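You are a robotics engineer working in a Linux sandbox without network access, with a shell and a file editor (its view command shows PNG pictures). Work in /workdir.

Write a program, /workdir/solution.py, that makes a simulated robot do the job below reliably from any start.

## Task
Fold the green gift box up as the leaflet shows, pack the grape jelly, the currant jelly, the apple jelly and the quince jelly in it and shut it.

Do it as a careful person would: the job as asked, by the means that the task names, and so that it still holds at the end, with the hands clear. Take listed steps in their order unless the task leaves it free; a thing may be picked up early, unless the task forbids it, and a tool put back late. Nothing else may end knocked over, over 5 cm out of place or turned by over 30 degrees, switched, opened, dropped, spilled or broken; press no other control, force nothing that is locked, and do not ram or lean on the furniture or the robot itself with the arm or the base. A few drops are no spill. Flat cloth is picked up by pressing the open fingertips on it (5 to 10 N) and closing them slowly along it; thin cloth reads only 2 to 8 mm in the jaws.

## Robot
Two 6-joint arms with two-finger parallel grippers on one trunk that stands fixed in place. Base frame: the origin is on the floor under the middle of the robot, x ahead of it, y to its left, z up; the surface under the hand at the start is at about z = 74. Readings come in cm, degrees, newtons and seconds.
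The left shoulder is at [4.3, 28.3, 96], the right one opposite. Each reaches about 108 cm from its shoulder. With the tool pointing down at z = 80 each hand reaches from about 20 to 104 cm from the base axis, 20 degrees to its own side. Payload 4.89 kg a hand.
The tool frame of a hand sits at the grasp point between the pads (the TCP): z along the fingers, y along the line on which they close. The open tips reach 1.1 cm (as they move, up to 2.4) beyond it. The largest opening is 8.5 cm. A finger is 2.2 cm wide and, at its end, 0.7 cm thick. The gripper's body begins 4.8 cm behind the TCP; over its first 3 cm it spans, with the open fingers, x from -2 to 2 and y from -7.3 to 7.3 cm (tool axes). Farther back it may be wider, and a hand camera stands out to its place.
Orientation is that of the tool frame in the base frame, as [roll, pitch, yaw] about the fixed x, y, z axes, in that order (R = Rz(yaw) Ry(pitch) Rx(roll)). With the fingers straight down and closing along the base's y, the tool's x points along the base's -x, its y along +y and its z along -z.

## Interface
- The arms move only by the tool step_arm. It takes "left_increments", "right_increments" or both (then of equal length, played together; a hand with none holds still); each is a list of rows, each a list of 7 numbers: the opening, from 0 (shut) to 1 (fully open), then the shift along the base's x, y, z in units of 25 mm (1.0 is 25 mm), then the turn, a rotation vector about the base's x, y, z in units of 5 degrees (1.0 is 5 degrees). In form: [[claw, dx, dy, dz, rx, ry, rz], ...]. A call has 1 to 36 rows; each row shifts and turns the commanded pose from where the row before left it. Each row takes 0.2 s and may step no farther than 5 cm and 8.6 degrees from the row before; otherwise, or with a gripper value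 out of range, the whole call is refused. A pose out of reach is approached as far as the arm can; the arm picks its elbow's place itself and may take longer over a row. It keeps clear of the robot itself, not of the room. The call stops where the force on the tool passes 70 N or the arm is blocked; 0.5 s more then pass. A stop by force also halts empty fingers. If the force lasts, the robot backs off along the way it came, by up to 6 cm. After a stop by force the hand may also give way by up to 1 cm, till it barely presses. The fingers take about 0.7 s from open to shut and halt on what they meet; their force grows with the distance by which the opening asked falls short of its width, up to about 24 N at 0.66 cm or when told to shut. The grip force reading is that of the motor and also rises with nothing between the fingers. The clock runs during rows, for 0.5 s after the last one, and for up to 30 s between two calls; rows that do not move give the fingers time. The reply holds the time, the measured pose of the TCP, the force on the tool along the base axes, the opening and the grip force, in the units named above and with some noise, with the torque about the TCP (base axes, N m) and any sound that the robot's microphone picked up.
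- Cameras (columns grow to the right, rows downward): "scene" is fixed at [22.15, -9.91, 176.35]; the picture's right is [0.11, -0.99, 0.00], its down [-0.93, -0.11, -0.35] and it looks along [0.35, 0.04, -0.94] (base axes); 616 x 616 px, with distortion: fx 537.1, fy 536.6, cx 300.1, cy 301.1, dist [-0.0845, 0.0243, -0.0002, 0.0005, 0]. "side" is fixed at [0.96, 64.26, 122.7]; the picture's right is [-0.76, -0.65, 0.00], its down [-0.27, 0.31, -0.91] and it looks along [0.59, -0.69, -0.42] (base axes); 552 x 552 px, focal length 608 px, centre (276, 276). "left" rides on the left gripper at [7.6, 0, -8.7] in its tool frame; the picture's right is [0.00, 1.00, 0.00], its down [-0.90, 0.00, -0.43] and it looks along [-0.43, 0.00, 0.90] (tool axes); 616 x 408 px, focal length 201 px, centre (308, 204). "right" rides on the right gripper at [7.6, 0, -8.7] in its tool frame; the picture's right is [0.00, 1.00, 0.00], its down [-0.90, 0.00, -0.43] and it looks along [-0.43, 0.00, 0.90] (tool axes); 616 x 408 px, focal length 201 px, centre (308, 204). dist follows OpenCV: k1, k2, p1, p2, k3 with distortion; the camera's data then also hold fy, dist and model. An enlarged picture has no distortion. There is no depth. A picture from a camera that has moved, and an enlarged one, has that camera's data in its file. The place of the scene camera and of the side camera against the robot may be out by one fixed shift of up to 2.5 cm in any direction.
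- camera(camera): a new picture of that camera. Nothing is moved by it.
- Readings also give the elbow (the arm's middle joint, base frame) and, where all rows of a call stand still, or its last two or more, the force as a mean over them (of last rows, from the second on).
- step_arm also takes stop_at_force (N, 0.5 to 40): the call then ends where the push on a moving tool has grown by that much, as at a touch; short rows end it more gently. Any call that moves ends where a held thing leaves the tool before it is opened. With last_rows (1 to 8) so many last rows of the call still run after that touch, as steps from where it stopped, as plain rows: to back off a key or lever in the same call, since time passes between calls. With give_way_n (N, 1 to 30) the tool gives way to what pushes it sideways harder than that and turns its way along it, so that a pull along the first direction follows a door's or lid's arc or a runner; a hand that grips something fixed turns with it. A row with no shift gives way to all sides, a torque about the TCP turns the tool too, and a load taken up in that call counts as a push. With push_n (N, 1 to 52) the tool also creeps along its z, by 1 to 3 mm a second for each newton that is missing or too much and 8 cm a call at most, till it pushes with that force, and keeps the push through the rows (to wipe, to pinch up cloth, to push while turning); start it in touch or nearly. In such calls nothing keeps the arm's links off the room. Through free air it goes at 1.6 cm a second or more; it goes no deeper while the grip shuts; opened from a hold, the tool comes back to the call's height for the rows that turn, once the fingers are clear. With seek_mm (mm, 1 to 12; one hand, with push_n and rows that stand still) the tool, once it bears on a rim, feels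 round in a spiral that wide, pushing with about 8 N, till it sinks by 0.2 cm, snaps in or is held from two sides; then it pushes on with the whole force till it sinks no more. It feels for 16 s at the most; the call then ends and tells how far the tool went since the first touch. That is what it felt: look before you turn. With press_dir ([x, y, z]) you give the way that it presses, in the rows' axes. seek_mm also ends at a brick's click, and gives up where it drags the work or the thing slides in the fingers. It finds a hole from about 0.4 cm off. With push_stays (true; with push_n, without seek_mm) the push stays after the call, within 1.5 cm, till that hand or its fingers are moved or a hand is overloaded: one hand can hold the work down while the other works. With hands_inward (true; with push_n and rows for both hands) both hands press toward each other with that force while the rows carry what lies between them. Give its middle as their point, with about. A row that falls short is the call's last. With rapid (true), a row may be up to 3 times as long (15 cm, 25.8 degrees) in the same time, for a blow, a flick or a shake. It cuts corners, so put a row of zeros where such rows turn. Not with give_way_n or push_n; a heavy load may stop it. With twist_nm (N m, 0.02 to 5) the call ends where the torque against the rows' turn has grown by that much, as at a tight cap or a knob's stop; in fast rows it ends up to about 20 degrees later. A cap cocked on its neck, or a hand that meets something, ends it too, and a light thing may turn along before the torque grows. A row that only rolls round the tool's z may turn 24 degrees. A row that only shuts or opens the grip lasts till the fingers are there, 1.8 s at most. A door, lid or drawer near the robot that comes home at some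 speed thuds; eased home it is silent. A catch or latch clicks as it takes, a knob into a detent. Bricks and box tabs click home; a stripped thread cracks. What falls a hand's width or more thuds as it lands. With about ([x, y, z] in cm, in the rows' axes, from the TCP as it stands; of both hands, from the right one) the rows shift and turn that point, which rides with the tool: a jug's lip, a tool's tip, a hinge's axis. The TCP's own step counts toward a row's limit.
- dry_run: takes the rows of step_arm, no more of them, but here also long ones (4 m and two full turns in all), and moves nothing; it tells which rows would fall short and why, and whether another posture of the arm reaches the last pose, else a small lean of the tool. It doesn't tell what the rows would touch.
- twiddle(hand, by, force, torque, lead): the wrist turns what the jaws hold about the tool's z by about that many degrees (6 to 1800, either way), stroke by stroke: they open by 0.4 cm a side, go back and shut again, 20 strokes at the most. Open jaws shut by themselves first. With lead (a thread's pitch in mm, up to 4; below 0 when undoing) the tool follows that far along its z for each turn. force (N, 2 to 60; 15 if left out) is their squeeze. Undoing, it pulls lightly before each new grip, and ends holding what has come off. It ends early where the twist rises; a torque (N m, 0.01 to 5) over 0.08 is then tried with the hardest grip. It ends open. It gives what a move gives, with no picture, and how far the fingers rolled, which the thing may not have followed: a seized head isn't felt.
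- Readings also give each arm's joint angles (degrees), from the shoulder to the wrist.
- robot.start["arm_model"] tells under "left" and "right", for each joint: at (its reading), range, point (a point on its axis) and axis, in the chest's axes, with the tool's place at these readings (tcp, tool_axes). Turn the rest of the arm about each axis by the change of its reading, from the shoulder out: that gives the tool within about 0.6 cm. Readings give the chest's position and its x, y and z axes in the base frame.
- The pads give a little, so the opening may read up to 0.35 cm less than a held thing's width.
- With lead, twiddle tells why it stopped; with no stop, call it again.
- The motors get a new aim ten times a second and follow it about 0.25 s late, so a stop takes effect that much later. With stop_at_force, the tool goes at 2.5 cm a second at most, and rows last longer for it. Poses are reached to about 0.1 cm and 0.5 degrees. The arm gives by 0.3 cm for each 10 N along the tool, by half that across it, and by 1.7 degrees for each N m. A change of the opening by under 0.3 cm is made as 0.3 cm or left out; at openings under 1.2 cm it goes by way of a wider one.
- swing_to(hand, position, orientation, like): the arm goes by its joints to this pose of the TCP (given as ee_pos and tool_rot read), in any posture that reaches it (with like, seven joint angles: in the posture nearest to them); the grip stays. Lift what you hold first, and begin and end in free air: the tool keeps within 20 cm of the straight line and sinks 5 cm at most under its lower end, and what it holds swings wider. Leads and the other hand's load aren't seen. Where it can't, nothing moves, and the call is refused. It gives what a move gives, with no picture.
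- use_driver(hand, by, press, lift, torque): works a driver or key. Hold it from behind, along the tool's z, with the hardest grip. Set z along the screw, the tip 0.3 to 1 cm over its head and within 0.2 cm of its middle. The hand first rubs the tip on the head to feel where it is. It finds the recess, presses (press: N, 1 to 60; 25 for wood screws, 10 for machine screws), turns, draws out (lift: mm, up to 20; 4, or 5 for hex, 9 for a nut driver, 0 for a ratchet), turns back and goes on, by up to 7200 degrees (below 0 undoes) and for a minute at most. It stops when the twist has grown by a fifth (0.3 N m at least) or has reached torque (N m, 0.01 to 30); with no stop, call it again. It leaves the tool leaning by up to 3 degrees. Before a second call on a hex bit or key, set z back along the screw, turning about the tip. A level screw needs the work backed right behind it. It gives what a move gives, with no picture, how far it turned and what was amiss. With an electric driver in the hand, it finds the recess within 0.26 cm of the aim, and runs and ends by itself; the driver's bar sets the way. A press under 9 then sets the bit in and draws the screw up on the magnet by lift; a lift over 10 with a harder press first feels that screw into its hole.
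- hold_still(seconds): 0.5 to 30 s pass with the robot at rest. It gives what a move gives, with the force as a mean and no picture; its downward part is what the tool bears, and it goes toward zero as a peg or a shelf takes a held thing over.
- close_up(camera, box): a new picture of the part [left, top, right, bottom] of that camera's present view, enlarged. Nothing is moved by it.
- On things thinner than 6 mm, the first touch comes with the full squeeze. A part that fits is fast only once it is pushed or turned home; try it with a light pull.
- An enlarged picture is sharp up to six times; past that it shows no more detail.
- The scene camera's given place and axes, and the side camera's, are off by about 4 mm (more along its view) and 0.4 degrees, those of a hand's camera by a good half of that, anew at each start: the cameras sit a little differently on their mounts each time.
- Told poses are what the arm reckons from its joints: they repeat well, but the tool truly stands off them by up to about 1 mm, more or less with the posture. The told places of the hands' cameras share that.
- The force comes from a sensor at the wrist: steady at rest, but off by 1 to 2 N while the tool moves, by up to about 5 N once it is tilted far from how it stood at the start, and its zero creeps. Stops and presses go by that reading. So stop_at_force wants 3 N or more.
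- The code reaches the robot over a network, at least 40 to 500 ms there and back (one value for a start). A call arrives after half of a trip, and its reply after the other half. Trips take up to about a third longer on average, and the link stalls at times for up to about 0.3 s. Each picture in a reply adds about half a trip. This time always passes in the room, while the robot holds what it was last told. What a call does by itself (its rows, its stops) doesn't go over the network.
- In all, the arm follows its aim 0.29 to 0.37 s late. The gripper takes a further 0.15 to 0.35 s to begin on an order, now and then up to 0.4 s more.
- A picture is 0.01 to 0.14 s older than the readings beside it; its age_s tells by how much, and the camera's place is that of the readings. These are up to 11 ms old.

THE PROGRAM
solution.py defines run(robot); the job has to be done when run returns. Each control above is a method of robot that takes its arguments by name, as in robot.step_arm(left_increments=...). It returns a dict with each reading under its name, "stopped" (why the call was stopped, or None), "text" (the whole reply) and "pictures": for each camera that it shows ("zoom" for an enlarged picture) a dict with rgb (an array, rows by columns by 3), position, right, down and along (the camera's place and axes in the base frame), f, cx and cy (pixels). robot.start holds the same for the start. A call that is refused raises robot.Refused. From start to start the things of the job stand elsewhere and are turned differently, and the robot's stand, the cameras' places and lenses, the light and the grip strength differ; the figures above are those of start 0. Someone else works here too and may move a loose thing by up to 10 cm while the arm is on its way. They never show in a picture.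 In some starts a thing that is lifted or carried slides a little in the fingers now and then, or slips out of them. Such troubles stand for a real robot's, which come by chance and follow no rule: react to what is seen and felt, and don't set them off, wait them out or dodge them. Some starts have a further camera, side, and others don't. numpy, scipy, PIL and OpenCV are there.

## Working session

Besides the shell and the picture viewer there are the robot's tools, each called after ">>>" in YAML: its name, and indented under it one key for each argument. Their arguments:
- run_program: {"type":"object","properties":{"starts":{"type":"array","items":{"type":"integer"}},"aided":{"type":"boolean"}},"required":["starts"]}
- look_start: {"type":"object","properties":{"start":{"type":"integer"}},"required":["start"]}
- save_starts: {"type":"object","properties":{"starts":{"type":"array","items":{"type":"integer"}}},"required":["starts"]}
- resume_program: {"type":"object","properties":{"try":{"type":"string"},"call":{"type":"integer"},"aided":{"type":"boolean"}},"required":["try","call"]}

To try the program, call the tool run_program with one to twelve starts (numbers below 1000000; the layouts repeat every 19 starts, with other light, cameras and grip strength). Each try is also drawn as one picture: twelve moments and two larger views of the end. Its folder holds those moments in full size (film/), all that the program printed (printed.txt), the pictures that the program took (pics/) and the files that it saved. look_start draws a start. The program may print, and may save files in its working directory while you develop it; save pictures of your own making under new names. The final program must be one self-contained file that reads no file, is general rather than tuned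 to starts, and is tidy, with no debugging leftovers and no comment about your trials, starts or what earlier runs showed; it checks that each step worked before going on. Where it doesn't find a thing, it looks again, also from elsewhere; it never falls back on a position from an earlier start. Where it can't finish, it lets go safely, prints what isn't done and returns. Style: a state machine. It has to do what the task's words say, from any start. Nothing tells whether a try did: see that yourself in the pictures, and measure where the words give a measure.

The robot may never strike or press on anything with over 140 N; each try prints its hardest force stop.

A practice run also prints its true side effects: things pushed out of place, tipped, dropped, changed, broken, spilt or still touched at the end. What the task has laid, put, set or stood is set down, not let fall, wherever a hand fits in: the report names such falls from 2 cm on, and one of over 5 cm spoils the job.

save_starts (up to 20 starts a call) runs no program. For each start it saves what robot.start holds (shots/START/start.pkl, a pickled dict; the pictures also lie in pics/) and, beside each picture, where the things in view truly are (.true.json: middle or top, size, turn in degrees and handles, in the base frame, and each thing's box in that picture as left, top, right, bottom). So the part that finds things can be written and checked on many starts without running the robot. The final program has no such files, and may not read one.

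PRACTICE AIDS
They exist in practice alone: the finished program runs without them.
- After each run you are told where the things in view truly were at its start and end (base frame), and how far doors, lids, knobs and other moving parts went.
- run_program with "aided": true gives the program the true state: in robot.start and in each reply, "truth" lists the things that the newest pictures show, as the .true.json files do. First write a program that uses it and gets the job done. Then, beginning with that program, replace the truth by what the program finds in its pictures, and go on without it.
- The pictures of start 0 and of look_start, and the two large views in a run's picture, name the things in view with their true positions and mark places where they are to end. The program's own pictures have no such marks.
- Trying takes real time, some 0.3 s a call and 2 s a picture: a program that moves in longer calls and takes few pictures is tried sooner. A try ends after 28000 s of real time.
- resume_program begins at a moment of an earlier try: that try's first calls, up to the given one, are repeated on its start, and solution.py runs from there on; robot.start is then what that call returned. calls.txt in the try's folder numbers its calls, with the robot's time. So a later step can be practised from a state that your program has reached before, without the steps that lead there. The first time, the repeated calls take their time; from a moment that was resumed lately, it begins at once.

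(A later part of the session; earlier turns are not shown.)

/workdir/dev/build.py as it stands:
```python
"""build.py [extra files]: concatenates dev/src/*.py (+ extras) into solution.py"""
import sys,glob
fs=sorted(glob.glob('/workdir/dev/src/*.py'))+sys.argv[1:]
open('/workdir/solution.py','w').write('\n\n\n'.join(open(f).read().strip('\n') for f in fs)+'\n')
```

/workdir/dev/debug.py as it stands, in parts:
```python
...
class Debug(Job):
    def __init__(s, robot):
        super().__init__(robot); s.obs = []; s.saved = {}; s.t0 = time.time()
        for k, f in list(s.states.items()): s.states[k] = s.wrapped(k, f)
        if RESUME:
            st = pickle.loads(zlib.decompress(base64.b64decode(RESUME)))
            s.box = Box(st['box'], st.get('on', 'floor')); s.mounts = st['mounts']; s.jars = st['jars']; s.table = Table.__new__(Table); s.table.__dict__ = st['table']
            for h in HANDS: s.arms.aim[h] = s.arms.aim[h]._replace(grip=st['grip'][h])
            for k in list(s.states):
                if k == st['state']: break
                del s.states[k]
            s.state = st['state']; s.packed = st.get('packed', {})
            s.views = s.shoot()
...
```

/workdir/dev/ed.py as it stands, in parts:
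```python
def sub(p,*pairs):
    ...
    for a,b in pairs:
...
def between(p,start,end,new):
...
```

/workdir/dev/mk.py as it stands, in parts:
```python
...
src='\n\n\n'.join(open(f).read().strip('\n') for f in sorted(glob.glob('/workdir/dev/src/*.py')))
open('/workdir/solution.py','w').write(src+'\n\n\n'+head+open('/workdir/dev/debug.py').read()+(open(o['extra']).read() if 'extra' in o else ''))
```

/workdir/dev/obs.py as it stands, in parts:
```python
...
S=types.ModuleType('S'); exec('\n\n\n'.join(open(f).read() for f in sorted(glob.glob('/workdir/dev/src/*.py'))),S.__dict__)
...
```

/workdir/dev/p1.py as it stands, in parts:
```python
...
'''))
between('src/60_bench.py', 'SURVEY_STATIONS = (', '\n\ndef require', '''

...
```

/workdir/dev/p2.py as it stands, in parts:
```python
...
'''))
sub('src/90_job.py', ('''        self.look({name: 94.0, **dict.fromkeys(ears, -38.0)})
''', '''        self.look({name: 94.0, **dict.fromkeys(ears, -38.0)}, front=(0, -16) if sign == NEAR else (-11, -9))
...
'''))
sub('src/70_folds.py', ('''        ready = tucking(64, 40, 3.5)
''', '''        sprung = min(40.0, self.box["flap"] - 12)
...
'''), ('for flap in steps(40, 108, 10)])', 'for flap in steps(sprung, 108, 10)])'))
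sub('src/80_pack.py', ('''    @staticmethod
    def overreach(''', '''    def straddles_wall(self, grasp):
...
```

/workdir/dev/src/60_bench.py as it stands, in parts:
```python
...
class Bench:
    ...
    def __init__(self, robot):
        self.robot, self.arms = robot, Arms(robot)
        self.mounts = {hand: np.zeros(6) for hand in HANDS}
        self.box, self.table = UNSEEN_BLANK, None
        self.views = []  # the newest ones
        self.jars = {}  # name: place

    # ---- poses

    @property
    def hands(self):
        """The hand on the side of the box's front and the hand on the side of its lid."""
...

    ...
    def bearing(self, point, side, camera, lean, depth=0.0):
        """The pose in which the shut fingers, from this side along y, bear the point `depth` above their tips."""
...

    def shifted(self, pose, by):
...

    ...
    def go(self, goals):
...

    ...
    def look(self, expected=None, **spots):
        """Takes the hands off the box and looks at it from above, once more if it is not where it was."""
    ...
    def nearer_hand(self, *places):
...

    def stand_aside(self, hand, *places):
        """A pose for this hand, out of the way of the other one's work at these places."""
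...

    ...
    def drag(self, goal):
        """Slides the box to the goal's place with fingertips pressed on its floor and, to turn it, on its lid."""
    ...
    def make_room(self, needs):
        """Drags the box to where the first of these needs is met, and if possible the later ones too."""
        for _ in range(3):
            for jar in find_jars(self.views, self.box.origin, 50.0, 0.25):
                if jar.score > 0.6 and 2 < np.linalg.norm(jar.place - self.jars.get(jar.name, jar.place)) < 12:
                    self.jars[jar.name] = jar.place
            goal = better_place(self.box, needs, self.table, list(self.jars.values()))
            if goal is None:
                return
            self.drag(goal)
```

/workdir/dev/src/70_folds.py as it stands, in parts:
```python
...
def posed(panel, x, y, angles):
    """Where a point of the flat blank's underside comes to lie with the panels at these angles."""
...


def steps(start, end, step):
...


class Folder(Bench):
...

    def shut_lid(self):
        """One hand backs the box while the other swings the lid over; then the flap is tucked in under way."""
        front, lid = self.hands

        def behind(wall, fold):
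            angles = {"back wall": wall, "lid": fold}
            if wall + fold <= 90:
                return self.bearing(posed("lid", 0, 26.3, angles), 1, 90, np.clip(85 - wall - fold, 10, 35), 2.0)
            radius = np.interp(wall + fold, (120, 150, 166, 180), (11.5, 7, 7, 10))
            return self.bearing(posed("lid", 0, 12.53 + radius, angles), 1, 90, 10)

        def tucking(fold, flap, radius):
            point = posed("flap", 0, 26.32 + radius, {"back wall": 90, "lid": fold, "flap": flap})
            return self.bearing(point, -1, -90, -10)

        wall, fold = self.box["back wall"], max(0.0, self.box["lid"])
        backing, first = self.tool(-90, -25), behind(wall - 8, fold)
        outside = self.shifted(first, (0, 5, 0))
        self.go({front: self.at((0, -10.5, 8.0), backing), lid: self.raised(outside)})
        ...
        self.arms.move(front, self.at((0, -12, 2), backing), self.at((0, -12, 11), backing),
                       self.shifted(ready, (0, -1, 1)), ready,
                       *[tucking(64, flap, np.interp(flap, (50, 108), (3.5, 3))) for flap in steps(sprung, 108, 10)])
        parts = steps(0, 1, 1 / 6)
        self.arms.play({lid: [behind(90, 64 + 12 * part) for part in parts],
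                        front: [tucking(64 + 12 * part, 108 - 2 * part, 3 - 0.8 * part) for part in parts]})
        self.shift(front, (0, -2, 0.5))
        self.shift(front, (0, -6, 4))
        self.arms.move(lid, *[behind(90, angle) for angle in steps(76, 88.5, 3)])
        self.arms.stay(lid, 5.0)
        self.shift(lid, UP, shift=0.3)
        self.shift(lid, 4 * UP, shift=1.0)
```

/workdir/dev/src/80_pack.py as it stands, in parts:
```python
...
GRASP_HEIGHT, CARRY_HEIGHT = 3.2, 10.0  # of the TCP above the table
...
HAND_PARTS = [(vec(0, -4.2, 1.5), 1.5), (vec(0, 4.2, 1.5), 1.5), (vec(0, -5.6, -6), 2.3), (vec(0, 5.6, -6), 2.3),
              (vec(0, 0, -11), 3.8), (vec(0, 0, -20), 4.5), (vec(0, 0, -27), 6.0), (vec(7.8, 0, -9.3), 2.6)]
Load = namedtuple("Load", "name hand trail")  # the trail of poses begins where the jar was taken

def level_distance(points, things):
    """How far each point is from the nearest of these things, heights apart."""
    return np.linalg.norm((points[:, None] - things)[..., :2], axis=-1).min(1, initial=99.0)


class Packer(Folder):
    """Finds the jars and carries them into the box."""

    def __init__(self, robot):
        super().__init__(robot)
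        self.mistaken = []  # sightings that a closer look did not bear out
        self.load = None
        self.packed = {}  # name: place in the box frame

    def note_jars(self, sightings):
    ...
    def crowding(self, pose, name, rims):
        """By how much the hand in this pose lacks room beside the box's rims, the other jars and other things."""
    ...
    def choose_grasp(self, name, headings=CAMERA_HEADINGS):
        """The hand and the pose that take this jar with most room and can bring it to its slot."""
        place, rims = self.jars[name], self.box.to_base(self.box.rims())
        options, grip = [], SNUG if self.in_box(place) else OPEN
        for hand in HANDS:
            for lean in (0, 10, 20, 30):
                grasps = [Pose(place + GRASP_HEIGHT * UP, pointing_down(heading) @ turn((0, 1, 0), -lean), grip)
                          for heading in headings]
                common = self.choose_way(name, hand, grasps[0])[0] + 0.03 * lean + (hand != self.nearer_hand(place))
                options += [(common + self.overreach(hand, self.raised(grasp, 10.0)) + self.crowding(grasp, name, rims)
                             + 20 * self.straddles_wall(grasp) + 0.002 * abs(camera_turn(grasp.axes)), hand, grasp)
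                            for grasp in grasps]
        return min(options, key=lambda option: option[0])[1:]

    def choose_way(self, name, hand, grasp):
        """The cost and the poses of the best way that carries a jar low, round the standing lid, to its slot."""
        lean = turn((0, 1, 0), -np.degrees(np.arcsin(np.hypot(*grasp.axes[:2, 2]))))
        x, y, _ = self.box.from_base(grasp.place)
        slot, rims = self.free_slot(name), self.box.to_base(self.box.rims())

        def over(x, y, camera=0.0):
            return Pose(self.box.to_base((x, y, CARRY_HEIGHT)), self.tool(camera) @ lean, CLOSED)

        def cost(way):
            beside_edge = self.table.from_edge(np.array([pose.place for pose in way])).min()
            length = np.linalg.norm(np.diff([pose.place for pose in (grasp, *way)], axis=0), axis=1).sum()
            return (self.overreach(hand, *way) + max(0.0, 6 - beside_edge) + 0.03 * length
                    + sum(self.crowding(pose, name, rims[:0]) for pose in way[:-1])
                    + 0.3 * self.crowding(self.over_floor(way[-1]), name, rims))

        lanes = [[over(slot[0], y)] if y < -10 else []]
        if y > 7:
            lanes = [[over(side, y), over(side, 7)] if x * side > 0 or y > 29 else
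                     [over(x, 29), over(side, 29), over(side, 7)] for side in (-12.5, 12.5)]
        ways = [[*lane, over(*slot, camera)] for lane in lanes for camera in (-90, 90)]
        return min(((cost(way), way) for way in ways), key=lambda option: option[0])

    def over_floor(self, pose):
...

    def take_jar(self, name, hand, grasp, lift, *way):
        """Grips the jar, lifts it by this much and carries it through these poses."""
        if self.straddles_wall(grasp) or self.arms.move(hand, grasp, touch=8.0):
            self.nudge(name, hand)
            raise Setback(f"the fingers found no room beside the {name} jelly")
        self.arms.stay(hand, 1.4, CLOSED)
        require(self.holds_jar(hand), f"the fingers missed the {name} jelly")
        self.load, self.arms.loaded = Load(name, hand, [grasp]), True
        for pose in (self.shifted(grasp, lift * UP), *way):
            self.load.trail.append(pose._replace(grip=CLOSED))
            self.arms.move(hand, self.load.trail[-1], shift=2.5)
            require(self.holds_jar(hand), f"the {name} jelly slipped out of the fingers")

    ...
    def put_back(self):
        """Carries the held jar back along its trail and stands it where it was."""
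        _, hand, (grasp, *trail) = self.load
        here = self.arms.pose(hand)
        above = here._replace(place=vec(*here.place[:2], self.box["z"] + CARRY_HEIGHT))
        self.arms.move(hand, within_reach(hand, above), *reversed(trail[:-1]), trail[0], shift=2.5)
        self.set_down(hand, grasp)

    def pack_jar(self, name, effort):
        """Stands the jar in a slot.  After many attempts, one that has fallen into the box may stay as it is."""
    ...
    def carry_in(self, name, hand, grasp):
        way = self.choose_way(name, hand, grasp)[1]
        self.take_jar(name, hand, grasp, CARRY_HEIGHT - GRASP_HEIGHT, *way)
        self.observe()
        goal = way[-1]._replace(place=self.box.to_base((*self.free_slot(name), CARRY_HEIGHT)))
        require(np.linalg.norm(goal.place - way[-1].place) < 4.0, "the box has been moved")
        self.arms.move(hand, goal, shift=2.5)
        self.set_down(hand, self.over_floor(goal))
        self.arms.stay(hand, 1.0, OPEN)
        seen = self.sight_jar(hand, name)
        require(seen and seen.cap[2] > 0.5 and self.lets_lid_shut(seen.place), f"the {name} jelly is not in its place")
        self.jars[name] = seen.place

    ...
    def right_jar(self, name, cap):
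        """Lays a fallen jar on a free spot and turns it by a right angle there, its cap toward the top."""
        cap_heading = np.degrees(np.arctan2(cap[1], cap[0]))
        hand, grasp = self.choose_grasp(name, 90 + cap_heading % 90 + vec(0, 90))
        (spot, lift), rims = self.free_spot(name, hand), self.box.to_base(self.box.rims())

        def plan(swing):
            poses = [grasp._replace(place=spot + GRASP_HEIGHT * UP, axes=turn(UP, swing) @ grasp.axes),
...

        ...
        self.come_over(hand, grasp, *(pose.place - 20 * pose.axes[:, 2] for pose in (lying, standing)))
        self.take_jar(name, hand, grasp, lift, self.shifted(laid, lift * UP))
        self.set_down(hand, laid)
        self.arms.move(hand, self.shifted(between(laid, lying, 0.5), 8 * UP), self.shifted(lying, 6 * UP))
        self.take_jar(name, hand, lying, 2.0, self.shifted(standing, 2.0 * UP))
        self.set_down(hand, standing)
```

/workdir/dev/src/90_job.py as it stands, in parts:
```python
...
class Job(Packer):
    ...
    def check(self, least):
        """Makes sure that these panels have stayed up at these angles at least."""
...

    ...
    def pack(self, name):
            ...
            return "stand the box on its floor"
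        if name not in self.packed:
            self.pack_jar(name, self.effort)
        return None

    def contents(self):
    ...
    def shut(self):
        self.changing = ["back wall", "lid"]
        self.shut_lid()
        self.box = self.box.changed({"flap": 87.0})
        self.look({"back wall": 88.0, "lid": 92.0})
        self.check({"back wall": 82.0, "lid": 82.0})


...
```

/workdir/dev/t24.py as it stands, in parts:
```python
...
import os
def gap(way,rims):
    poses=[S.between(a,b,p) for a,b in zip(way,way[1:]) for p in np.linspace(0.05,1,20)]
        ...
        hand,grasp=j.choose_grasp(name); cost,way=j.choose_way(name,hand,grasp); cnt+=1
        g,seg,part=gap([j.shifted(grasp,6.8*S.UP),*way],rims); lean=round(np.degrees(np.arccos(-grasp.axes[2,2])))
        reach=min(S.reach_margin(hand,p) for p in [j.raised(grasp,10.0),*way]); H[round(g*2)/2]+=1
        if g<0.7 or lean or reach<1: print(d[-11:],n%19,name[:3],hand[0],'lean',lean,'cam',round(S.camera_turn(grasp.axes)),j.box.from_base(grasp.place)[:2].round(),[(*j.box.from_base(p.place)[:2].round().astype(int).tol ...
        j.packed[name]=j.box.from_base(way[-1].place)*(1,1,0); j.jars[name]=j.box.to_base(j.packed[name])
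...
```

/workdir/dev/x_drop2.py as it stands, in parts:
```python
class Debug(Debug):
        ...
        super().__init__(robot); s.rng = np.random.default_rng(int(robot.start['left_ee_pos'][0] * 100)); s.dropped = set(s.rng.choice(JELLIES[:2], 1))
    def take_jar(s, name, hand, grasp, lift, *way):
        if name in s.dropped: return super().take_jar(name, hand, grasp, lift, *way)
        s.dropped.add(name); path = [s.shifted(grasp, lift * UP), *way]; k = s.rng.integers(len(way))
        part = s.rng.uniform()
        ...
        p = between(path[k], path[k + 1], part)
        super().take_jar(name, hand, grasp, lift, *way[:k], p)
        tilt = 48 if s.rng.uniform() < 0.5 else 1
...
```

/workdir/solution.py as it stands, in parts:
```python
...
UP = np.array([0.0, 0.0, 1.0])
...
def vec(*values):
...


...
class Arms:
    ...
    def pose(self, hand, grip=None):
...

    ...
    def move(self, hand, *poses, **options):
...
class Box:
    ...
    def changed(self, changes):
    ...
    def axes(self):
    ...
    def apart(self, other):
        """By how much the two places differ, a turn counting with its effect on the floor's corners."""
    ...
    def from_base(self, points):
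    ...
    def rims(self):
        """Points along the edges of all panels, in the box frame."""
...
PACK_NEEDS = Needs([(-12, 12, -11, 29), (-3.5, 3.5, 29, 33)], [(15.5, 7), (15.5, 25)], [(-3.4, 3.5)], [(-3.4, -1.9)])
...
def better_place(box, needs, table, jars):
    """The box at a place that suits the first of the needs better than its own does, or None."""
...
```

```bash
cd /workdir; cat > dev/p3.py <<'EOF'
from ed import *
P='src/80_pack.py'
sub(P, ('''    return np.linalg.norm((points[:, None] - things)[..., :2], axis=-1).min(1, initial=99.0)

''', '''    return np.linalg.norm((points[:, None] - things)[..., :2], axis=-1).min(1, initial=99.0)


def clearance(way, things):
    """How near the hand and the jar in it come to these points on the way through these poses."""
    offsets, radii = map(np.array, zip(*HAND_PARTS, HELD_JAR))
    poses = [between(start, end, part) for start, end in zip(way, way[1:]) for part in np.linspace(0, 1, 16)]
    parts = np.array([pose.place + offsets @ pose.axes.T for pose in poses])
    return (np.linalg.norm(parts[:, :, None] - things, axis=-1).min(-1, initial=99.0) - radii).min()

'''), ('Load = namedtuple(', 'HELD_JAR = (vec(0, 0, 1.2), 2.5)\nLoad = namedtuple('),
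    ('''        self.packed = {}  # name: place in the box frame
''', ''),
    ('common = self.choose_way(name, hand, grasps[0])[0] + 0.03 * lean + (hand != self.nearer_hand(place))',
     'common = (self.choose_way(name, hand, grasps[len(grasps) // 2])[0]\n                          + 0.03 * lean + (hand != self.nearer_hand(place)))'),
    ('''                    + sum(self.crowding(pose, name, rims[:0]) for pose in way[:-1])
''', '''                    + sum(self.crowding(pose, name, rims[:0]) for pose in way[1:-1])
                    + 0.3 * (way[0].place[2] - way[-1].place[2])
'''),
    ('for pose in (grasp, *way)], axis=0), axis=1).sum()', 'for pose in way], axis=0), axis=1).sum()'),
    ('''        ways = [[*lane, over(*slot, camera)] for lane in lanes for camera in (-90, 90)]
        return min(((cost(way), way) for way in ways), key=lambda option: option[0])
''', '''        ways = [self.clear_way(grasp, [*lane, over(*slot, camera)], rims) for lane in lanes for camera in (-90, 90)]
        return min(((cost(way), way) for way in ways), key=lambda option: option[0])

    def clear_way(self, grasp, way, rims):
        """The way from above the grasp on, all but its end raised as far as it must be to clear the lid."""
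        tall = rims[rims[:, 2] - self.box["z"] > CARRY_HEIGHT - GRASP_HEIGHT]
        low = [self.shifted(grasp, (CARRY_HEIGHT - GRASP_HEIGHT) * UP), *way[:-1]]
        for rise in (0, 1, 2, 3, 4.5, 6, 8, 10):
            raised = [*(self.shifted(pose, rise * UP) for pose in low), way[-1]]
            if clearance(raised, tall) > 1.2:
                break
        return raised
'''),
    ('''    def take_jar(self, name, hand, grasp, lift, *way):
        """Grips the jar, lifts it by this much and carries it through these poses."""''',
     '''    def take_jar(self, name, hand, grasp, *way):
        """Grips the jar and carries it through these poses, the first of which is above the grasp."""'''),
    ('        for pose in (self.shifted(grasp, lift * UP), *way):\n', '        for pose in way:\n'),
    ('self.take_jar(name, hand, grasp, CARRY_HEIGHT - GRASP_HEIGHT, *way)', 'self.take_jar(name, hand, grasp, *way)'),
    ('self.take_jar(name, hand, grasp, lift, self.shifted(laid, lift * UP))', 'self.take_jar(name, hand, grasp, *(self.shifted(pose, lift * UP) for pose in (grasp, laid)))'),
    ('self.take_jar(name, hand, lying, 2.0, self.shifted(standing, 2.0 * UP))', 'self.take_jar(name, hand, lying, *(self.shifted(pose, 2.0 * UP) for pose in (lying, standing)))'),
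    ('''        above = here._replace(place=vec(*here.place[:2], self.box["z"] + CARRY_HEIGHT))
''', '''        above = here._replace(place=vec(*here.place[:2], max(here.place[2], self.box["z"] + CARRY_HEIGHT)))
'''))
sub('src/60_bench.py', ('''        self.jars = {}  # name: place
''', '''        self.jars = {}  # name: place
        self.packed = {}  # name: place in the box frame
        self.settled = None  # the box where it was last found to have room
'''), ('''            goal = better_place(self.box, needs, self.table, list(self.jars.values()))
            if goal is None:
                return
            self.drag(goal)
''', '''            loose = [place for name, place in self.jars.items() if name not in self.packed]
            goal = better_place(self.box, needs, self.table, loose)
            if goal is None:
                break
            self.drag(goal)
        self.settled = self.box

    def keep_room(self, needs):
        """Makes room again if the box has been moved since."""
        if self.box.apart(self.settled) > 4.0:
            self.make_room(needs)
'''), ('(0, 1)}', '(0, 0.8)}'))
sub('src/70_folds.py', ('''    def shut_lid(self):
        """One hand backs the box while the other swings the lid over; then the flap is tucked in under way."""
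        front, lid = self.hands

        def behind(wall, fold):
            angles = {"back wall": wall, "lid": fold}
            if wall + fold <= 90:
                return self.bearing(posed("lid", 0, 26.3, angles), 1, 90, np.clip(85 - wall - fold, 10, 35), 2.0)
            radius = np.interp(wall + fold, (120, 150, 166, 180), (11.5, 7, 7, 10))
            return self.bearing(posed("lid", 0, 12.53 + radius, angles), 1, 90, 10)
''', '''    def behind_lid(self, wall, fold):
        """The pose from which the lid hand bears on the lid's outer face with back wall and lid at these angles."""
        angles = {"back wall": wall, "lid": fold}
        if wall + fold <= 90:
            return self.bearing(posed("lid", 0, 26.3, angles), 1, 90, np.clip(85 - wall - fold, 10, 35), 2.0)
        radius = np.interp(wall + fold, (120, 150, 166, 180), (11.5, 7, 7, 10))
        return self.bearing(posed("lid", 0, 12.53 + radius, angles), 1, 90, 10)

    def tuck_in_lid(self):
        """One hand backs the box while the other swings the lid over; then the flap is tucked in under way."""
        (front, lid), behind = self.hands, self.behind_lid
'''), ('''        self.arms.move(lid, *[behind(90, angle) for angle in steps(76, 88.5, 3)])
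''', '''
    def press_lid_home(self, angle):
        """Presses the tucked-in lid down from this angle till it is flush."""
        lid = self.hands[1]
        self.arms.move(lid, *[self.behind_lid(90, fold) for fold in steps(angle, 88.5, 3)])
'''))
sub('src/90_job.py', ('''        if name not in self.packed:
            self.pack_jar(name, self.effort)
''', '''        if name not in self.packed:
            self.keep_room([PACK_NEEDS])
            self.pack_jar(name, self.effort)
'''), ('''        self.changing = ["back wall", "lid"]
        self.shut_lid()
        self.box = self.box.changed({"flap": 87.0})
        self.look({"back wall": 88.0, "lid": 92.0})
        self.check({"back wall": 82.0, "lid": 82.0})
''', '''        self.changing, (front, lid) = ["back wall", "lid", "flap"], self.hands
        if self.box["lid"] < 15:
            self.keep_room([PACK_NEEDS])
        if self.box["back wall"] < 80 or self.box["lid"] < 72:
            self.tuck_in_lid()
            self.press_lid_home(76.0)
        elif self.box["lid"] < 86:
            self.go({front: self.stand_aside(front, self.box.origin), lid: self.behind_lid(90, self.box["lid"] - 10)})
            self.press_lid_home(self.box["lid"] - 10)
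        self.box = self.box.changed({"flap": 87.0})
        self.look({"back wall": 88.0, "lid": 92.0})
        self.check({"back wall": 82.0, "lid": 86.0})
'''))
sub('debug.py', ("s.state = st['state'];", "s.settled = s.box; s.state = st['state'];"))
sub('x_drop2.py', ('def take_jar(s, name, hand, grasp, lift, *way):', 'def take_jar(s, name, hand, grasp, *way):'),
    ('return super().take_jar(name, hand, grasp, lift, *way)', 'return super().take_jar(name, hand, grasp, *way)'),
    ('path = [s.shifted(grasp, lift * UP), *way];', 'path = way; way = way[1:];'),
    ('super().take_jar(name, hand, grasp, lift, *way[:k], p)', 'super().take_jar(name, hand, grasp, *path[:k + 1], p)'))
sub('t24.py', ("gap([j.shifted(grasp,6.8*S.UP),*way],rims)", "gap(way,rims)"), ("if g<0.7 or lean or reach<1:", "if g<0.9 or way[0].place[2]-way[-1].place[2]>0.1 or reach<1:"),
    ("[(*j.box.from_base(p.place)[:2].round().astype(int).tolist(),round(np.degrees(np.arccos(-p.axes[2,2]+-1e-12)))) for p in way]", "[tuple(j.box.from_base(p.place).round().astype(int).tolist()) for p in way[1:]]"))
EOF
python dev/p3.py && python dev/build.py && python dev/lint.py solution.py; python dev/t24.py | cut -c1-170; grep -h "lid=" runs/04[05]*/log.txt | grep -o " bw=[0-9/]*?\? lid=[0-9/]*" | tr '\n' ' '
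```

```text
ARITY 410 mean rim, deeper, outer = (self.across(self.evidence, edges, (k - 1, k + 1)).mean(1) for k in (-6, -11, 6))
ARITY 944 mean via = [Pose((start.place + end.place) / 2, pointing_down(180 + np.mean(turns)), goal.grip)]
unused def __getitem__
045_start99 4 gra l lean 10 cam 0 [ 7. 36.] [(-12, 36, 11), (-12, 7, 11), (-3, 4, 10)] gap 1.4 seg1 part7 reach 2.2 cost 2.8
045_start99 4 app l lean 10 cam 0 [-11.  41.] [(-13, 41, 11), (-12, 7, 11), (3, 4, 10)] gap 1.4 seg1 part7 reach 2.2 cost 4.1
045_start88 12 gra l lean 20 cam -75 [-4. 27.] [(-13, 27, 20), (-12, 7, 20), (-3, 4, 10)] gap 1.9 seg0 part0 reach 3.4 cost 5.1
045_start88 12 app l lean 30 cam -75 [-11.  23.] [(-12, 23, 20), (-12, 7, 20), (3, 4, 10)] gap 2.2 seg2 part0 reach 6.2 cost 6.8
041_start99 4 app l lean 10 cam 0 [-10.  39.] [(-13, 39, 11), (-13, 7, 11), (3, 4, 10)] gap 1.3 seg1 part7 reach 2.4 cost 4.1
040_start61 4 app l lean 10 cam 0 [-10.  39.] [(-13, 39, 11), (-13, 7, 11), (3, 4, 10)] gap 1.4 seg1 part7 reach 2.5 cost 4.0
040_start51 13 cur r lean 10 cam 15 [-19.  26.] [(-12, 26, 12), (-12, 7, 12), (-3, 3, 10)] gap 1.9 seg1 part7 reach 1.7 cost 2.3
040_start51 13 qui r lean 10 cam 0 [-9. 33.] [(-12, 33, 12), (-12, 7, 12), (3, 3, 10)] gap 1.7 seg2 part0 reach 1.7 cost 4.2
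040_start45 7 cur r lean 10 cam 15 [-15.  40.] [(-12, 40, 12), (-12, 7, 12), (-3, 4, 10)] gap 2.1 seg1 part7 reach 3.0 cost 2.5
040_start40 2 cur r lean 10 cam 0 [-7. 35.] [(-12, 35, 11), (-13, 7, 11), (-3, 4, 10)] gap 1.3 seg1 part7 reach 2.2 cost 2.2
040_start40 2 qui r lean 10 cam 0 [-16.  30.] [(-13, 30, 11), (-13, 7, 11), (3, 4, 10)] gap 1.3 seg1 part7 reach 3.8 cost 3.8
036_start56 18 app l lean 20 cam 0 [-8. 40.] [(-12, 40, 13), (-13, 7, 13), (3, 4, 10)] gap 1.3 seg1 part7 reach 3.3 cost 4.9
036_start46 8 cur r lean 0 cam 0 [ 2. 45.] [(-12, 45, 11), (-12, 7, 11), (-3, 4, 10)] gap 1.8 seg2 part8 reach 5.0 cost 2.7
036_start46 8 qui r lean 0 cam 0 [-5. 42.] [(-13, 42, 11), (-12, 7, 11), (3, 4, 10)] gap 1.3 seg2 part0 reach 5.0 cost 4.3
036_start42 4 gra l lean 10 cam 0 [ 7. 37.] [(-12, 37, 11), (-13, 7, 11), (-3, 3, 10)] gap 1.4 seg1 part7 reach 1.6 cost 2.8
036_start42 4 app l lean 10 cam 0 [-11.  42.] [(-12, 42, 11), (-13, 7, 11), (3, 4, 10)] gap 1.4 seg1 part7 reach 1.6 cost 4.1
[(1.0, 76), (1.5, 63), (2.0, 5), (6.5, 60)] 0.40522171235552024
 bw=87/88 lid=93/92  bw=87/88 lid=92/93  bw=87/88 lid=93/93  bw=87/88 lid=93/94  bw=86/88 lid=94/93  bw=88/88 lid=92/93  bw=87/88 lid=93/94  bw=88/88 lid=92/94  bw=89/88 lid=91/93  bw=88/88 lid=92/94  bw=87/88 lid=93/93  bw=88/88 lid=92/94  bw=88/88 lid=93/93  bw=87/88 lid=92/93  bw=87/88 lid=92/92  bw=88/88 lid=102/93  bw=87/88 lid=102/94  bw=88/88 lid=102/93  bw=87/88 lid=93/93 
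```

```bash
cd /workdir && python dev/build.py && python dev/lint.py solution.py; wc -l solution.py; md5sum solution.py; ls; ls tries 2>/dev/null | tail -5
```

```text
ARITY 410 mean rim, deeper, outer = (self.across(self.evidence, edges, (k - 1, k + 1)).mean(1) for k in (-6, -11, 6))
ARITY 944 mean via = [Pose((start.place + end.place) / 2, pointing_down(180 + np.mean(turns)), goal.grip)]
unused def __getitem__
1946 solution.py
60836ab7fdcba6fe681766646d94de8d  solution.py
all.png
dev
log.txt
pics
runs
shots
solution.py
start0
```

>>> run_program:
  starts: [112,113,114,115,116,117,118,119,120,121,122,126]

```text
start 112: the program ran to its end; ended at 722 s after 368 calls; force stops 0; side effects: none; picture: runs/049_start112/film.png
truly, at the start (base frame, cm): green gift box middle [65.4, -2.4, 74.1], turned 35.0 degrees; grape jelly middle [56.8, 30.1, 76.0], turned 155.0 degrees; green gift box inside top [65.3, -2.3, 74.3], turned 35.0 degrees; currant jelly middle [86.1, -38.5, 76.0], turned -12.0 degrees; apple jelly middle [76.1, 29.6, 76.0], turned 178.0 degrees; quince jelly middle [66.0, -38.1, 76.0], turned 179.0 degrees; green gift box right lid wing middle [62.4, 19.6, 74.1], turned to 0.0 degrees (shut 90.0, open 0.0); green gift box left front ear middle [61.9, -17.0, 74.1], turned to -0.0 degrees (shut 90.0, open 0.0); green gift box right back ear middle [68.9, 12.1, 74.1], turned to 0.0 degrees (shut 90.0, open 0.0); green gift box inner wall middle [74.4, -15.3, 74.1], turned to -0.0 degrees (shut 90.0, open 0.0); green gift box wall top middle [72.8, -13.0, 74.1], turned to -0.0 degrees (shut 90.0, open 0.0); green gift box lid middle [54.3, 13.5, 74.1], turned to -0.0 degrees (shut 90.0, open 0.0); green gift box lid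 flap middle [49.1, 20.9, 74.1], turned to 0.0 degrees (shut 90.0, open 0.0); green gift box front wall middle [71.1, -10.6, 74.1], turned to -0.0 degrees (shut 90.0, open 0.0); green gift box back wall middle [59.7, 5.8, 74.1], turned to -0.0 degrees (shut 90.0, open 0.0); yellow round brick middle [59.6, -50.6, 75.2], turned -86.0 degrees
truly, at the end (base frame, cm): green gift box middle [65.6, -7.6, 74.1], turned 1.0 degrees; grape jelly middle [68.9, -3.7, 76.3], turned -114.0 degrees; green gift box inside top [65.6, -7.4, 74.3], turned 1.0 degrees; currant jelly middle [68.8, -9.8, 76.3], turned -71.0 degrees; apple jelly middle [62.1, -4.3, 76.3], turned 89.0 degrees; quince jelly middle [62.3, -9.5, 76.3], turned -90.0 degrees; yellow round brick middle [59.6, -50.6, 75.2], turned -86.0 degrees; green gift box wall top middle [65.7, -14.7, 79.3], turned to 87.1 degrees (shut 90.0, open 0.0); red two-by-four building plate middle [66.3, -51.9, 74.5], turned -90.0 degrees; green gift box back wall middle [65.4, -0.1, 76.7], turned to 87.6 degrees (shut 90.0, open 0.0); green gift box front wall middle [65.7, -15.0, 76.7], turned to 89.4 degrees (shut 90.0, open 0.0); green gift box inner wall middle [65.7, -14.3, 76.8], turned to 92.1 degrees (shut 90.0, open 0.0); green gift box right back ear middle [71.2, -0.4, 76.7], turned to 89.5 degrees (shut 90.0, open 0.0); green gift box lid flap middle [65.6, -13.9, 76.9], turned to 86.4 degrees (shut 90.0, open 0.0); green gift box left front ear middle [59.9, -14.8, 76.7], turned to 89.6 degrees (shut 90.0, open 0.0); green gift box left back ear middle [59.7, -0.6, 76.7], turned to 89.5 degrees (shut 90.0, open 0.0)
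truly, parts that move: green gift box right lid wing turns from 90 (shut) to 0 (open) degrees: 0 at the start, 0 to 159.6 on the way, 94.5 at the end; green gift box left front ear turns from 90 (shut) to 0 (open) degrees: -0 at the start, -73.1 to 150 on the way, 89.6 at the end; green gift box right back ear turns from 90 (shut) to 0 (open) degrees: 0 at the start, -69.4 to 150.1 on the way, 89.5 at the end; green gift box inner wall turns from 90 (shut) to 0 (open) degrees: -0 at the start, -0 to 109 on the way, 92.1 at the end; green gift box wall top turns from 90 (shut) to 0 (open) degrees: -0 at the start, -0 to 98.1 on the way, 87.1 at the end; green gift box lid turns from 90 (shut) to 0 (open) degrees: -0 at the start, -0.3 to 93.4 on the way, 93.4 at the end; green gift box lid flap turns from 90 (shut) to 0 (open) degrees: 0 at the start, 0 to 107.5 on the way, 86.4 at the end; green gift box front wall turns from 90 (shut) to 0 (open) degrees: -0 at the start, -0 to 90.5 on the way, 89.4 at the end
The box is folded, packed and shut.

start 113: the program ran to its end; ended at 921 s after 457 calls; force stops 0; side effects: none; picture: runs/049_start113/film.png
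truly, at the start (base frame, cm): green gift box middle [72.9, -10.2, 74.1], turned 48.0 degrees; grape jelly middle [57.2, 24.2, 76.0], turned 24.0 degrees; green gift box inside top [72.8, -10.1, 74.3], turned 48.0 degrees; currant jelly middle [58.4, -41.7, 76.0], turned 116.0 degrees; apple jelly middle [75.4, 17.8, 76.0], turned -57.0 degrees; quince jelly middle [88.2, -51.5, 76.0], turned -115.0 degrees; green gift box right lid wing middle [65.1, 10.6, 74.1], turned to 0.0 degrees (shut 90.0, open 0.0); green gift box left front ear middle [72.8, -25.2, 74.1], turned to -0.0 degrees (shut 90.0, open 0.0); green gift box lid flap middle [51.9, 8.9, 74.1], turned to 0.0 degrees (shut 90.0, open 0.0); green gift box right back ear middle [73.1, 4.8, 74.1], turned to 0.0 degrees (shut 90.0, open 0.0); green gift box lid middle [58.5, 2.8, 74.1], turned to -0.0 degrees (shut 90.0, open 0.0); green gift box left side middle [65.4, -18.5, 74.1], turned to 0.0 degrees (shut 90.0, open 0.0); green gift box back wall middle [65.5, -3.5, 74.1], turned to -0.0 degrees (shut 90.0, open 0.0); yellow round brick middle [64.6, -60.6, 75.2], turned -86.0 degrees; green gift box wall top middle [82.4, -18.9, 74.1], turned to -0.0 degrees (shut 90.0, open 0.0); green gift box inner wall middle [84.5, -20.8, 74.1], turned to -0.0 degrees (shut 90.0, open 0.0)
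truly, at the end (base frame, cm): green gift box middle [68.0, -17.2, 74.1], turned -1.0 degrees; grape jelly middle [71.5, -13.6, 76.3], turned -67.0 degrees; green gift box inside top [68.0, -17.0, 74.3], turned -1.0 degrees; currant jelly middle [71.3, -19.3, 76.3], turned 25.0 degrees; apple jelly middle [64.8, -13.5, 76.3], turned 32.0 degrees; quince jelly middle [64.7, -19.0, 76.3], turned 178.0 degrees; yellow round brick middle [64.6, -60.6, 75.2], turned -86.0 degrees; green gift box wall top middle [67.9, -24.3, 79.3], turned to 85.9 degrees (shut 90.0, open 0.0); red two-by-four building plate middle [71.3, -61.9, 74.5], turned -90.0 degrees; green gift box front wall middle [67.9, -24.7, 76.7], turned to 89.4 degrees (shut 90.0, open 0.0); black two-by-four brick middle [58.3, -62.1, 75.2], turned 93.0 degrees; green gift box inner wall middle [67.9, -23.9, 76.8], turned to 93.3 degrees (shut 90.0, open 0.0); green gift box right front ear middle [73.6, -24.4, 76.7], turned to 89.6 degrees (shut 90.0, open 0.0); green gift box lid flap middle [67.9, -23.5, 76.9], turned to 86.2 degrees (shut 90.0, open 0.0); green gift box left front ear middle [62.2, -24.2, 76.7], turned to 89.6 degrees (shut 90.0, open 0.0); black round brick middle [64.5, -67.1, 75.2], turned 87.0 degrees
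truly, parts that move: green gift box right lid wing turns from 90 (shut) to 0 (open) degrees: 0 at the start, 0 to 159.1 on the way, 94.2 at the end; green gift box left front ear turns from 90 (shut) to 0 (open) degrees: -0 at the start, -72.4 to 150.5 on the way, 89.6 at the end; green gift box lid flap turns from 90 (shut) to 0 (open) degrees: 0 at the start, 0 to 107 on the way, 86.2 at the end; green gift box right back ear turns from 90 (shut) to 0 (open) degrees: 0 at the start, -62 to 152.5 on the way, 89.5 at the end; green gift box lid turns from 90 (shut) to 0 (open) degrees: -0 at the start, -0.9 to 93.5 on the way, 93.5 at the end; green gift box left side turns from 90 (shut) to 0 (open) degrees: 0 at the start, 0 to 159 on the way, 90 at the end; green gift box back wall turns from 90 (shut) to 0 (open) degrees: -0 at the start, -0.1 to 90.5 on the way, 87.6 at the end; green gift box wall top turns from 90 (shut) to 0 (open) degrees: -0 at the start, -0 to 98.2 on the way, 85.9 at the end
pack the quince jelly: the move was stopped: stopped in row 3 (right hand): the held thing left the tool; the commanded pose is now the measured one
The box is folded, packed and shut.

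start 114: the program ran to its end; ended at 709 s after 348 calls; force stops 0; side effects: none; picture: runs/049_start114/film.png
truly, at the start (base frame, cm): green gift box middle [54.8, 1.7, 74.1], turned 154.0 degrees; grape jelly middle [50.5, 34.8, 76.0], turned 120.0 degrees; green gift box inside top [54.8, 1.5, 74.3], turned 154.0 degrees; currant jelly middle [63.9, -33.0, 76.0], turned -128.0 degrees; apple jelly middle [69.8, 30.4, 76.0], turned 148.0 degrees; quince jelly middle [53.1, -34.9, 76.0], turned 53.0 degrees; green gift box left lid wing middle [55.3, -20.5, 74.1], turned to 0.0 degrees (shut 90.0, open 0.0); green gift box lid flap middle [42.4, -23.9, 74.1], turned to 0.0 degrees (shut 90.0, open 0.0); green gift box lid middle [46.3, -15.8, 74.1], turned to -0.0 degrees (shut 90.0, open 0.0); green gift box left back ear middle [60.5, -12.2, 74.1], turned to 0.0 degrees (shut 90.0, open 0.0); green gift box back wall middle [50.5, -7.3, 74.1], turned to -0.0 degrees (shut 90.0, open 0.0); green gift box right lid wing middle [37.1, -11.6, 74.1], turned to 0.0 degrees (shut 90.0, open 0.0); yellow round brick middle [54.5, -50.7, 75.2], turned -86.0 degrees; green gift box left side middle [64.9, -3.3, 74.1], turned to -0.0 degrees (shut 90.0, open 0.0); green gift box inner wall middle [61.7, 15.8, 74.1], turned to -0.0 degrees (shut 90.0, open 0.0); black two-by-four brick middle [48.3, -52.2, 75.2], turned 93.0 degrees
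truly, at the end (base frame, cm): green gift box middle [60.4, 11.7, 74.1], turned -176.0 degrees; grape jelly middle [63.7, 13.9, 76.3], turned -146.0 degrees; green gift box inside top [60.4, 11.5, 74.3], turned -176.0 degrees; currant jelly middle [64.0, 8.5, 76.3], turned -34.0 degrees; apple jelly middle [57.0, 13.3, 76.3], turned 62.0 degrees; quince jelly middle [57.1, 7.8, 76.3], turned -32.0 degrees; green gift box wall top middle [59.9, 18.7, 79.3], turned to 88.7 degrees (shut 90.0, open 0.0); green gift box front wall middle [59.9, 19.1, 76.7], turned to 89.4 degrees (shut 90.0, open 0.0); green gift box left front ear middle [65.6, 19.1, 76.7], turned to 89.6 degrees (shut 90.0, open 0.0); green gift box inner wall middle [59.9, 18.4, 76.8], turned to 90.5 degrees (shut 90.0, open 0.0); green gift box lid flap middle [60.0, 17.9, 76.7], turned to 85.5 degrees (shut 90.0, open 0.0); green gift box right front ear middle [54.2, 18.4, 76.7], turned to 89.6 degrees (shut 90.0, open 0.0); green gift box back wall middle [60.9, 4.2, 76.7], turned to 87.7 degrees (shut 90.0, open 0.0); green gift box right back ear middle [55.1, 4.2, 76.7], turned to 89.5 degrees (shut 90.0, open 0.0); green gift box left back ear middle [66.6, 5.0, 76.7], turned to 89.5 degrees (shut 90.0, open 0.0); green gift box lid middle [60.4, 11.0, 79.0], turned to 94.2 degrees (shut 90.0, open 0.0)
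truly, parts that move: green gift box left lid wing turns from 90 (shut) to 0 (open) degrees: 0 at the start, 0 to 163.1 on the way, 96.6 at the end; green gift box lid flap turns from 90 (shut) to 0 (open) degrees: 0 at the start, 0 to 105.9 on the way, 85.5 at the end; green gift box lid turns from 90 (shut) to 0 (open) degrees: -0 at the start, -0.4 to 94.2 on the way, 94.2 at the end; green gift box left back ear turns from 90 (shut) to 0 (open) degrees: 0 at the start, -68.1 to 150.1 on the way, 89.5 at the end; green gift box back wall turns from 90 (shut) to 0 (open) degrees: -0 at the start, -1.3 to 90.5 on the way, 87.7 at the end; green gift box right lid wing turns from 90 (shut) to 0 (open) degrees: 0 at the start, 0 to 161.9 on the way, 95.9 at the end; green gift box left side turns from 90 (shut) to 0 (open) degrees: -0 at the start, -0 to 157.7 on the way, 90.1 at the end; green gift box inner wall turns from 90 (shut) to 0 (open) degrees: -0 at the start, -0 to 108.9 on the way, 90.5 at the end
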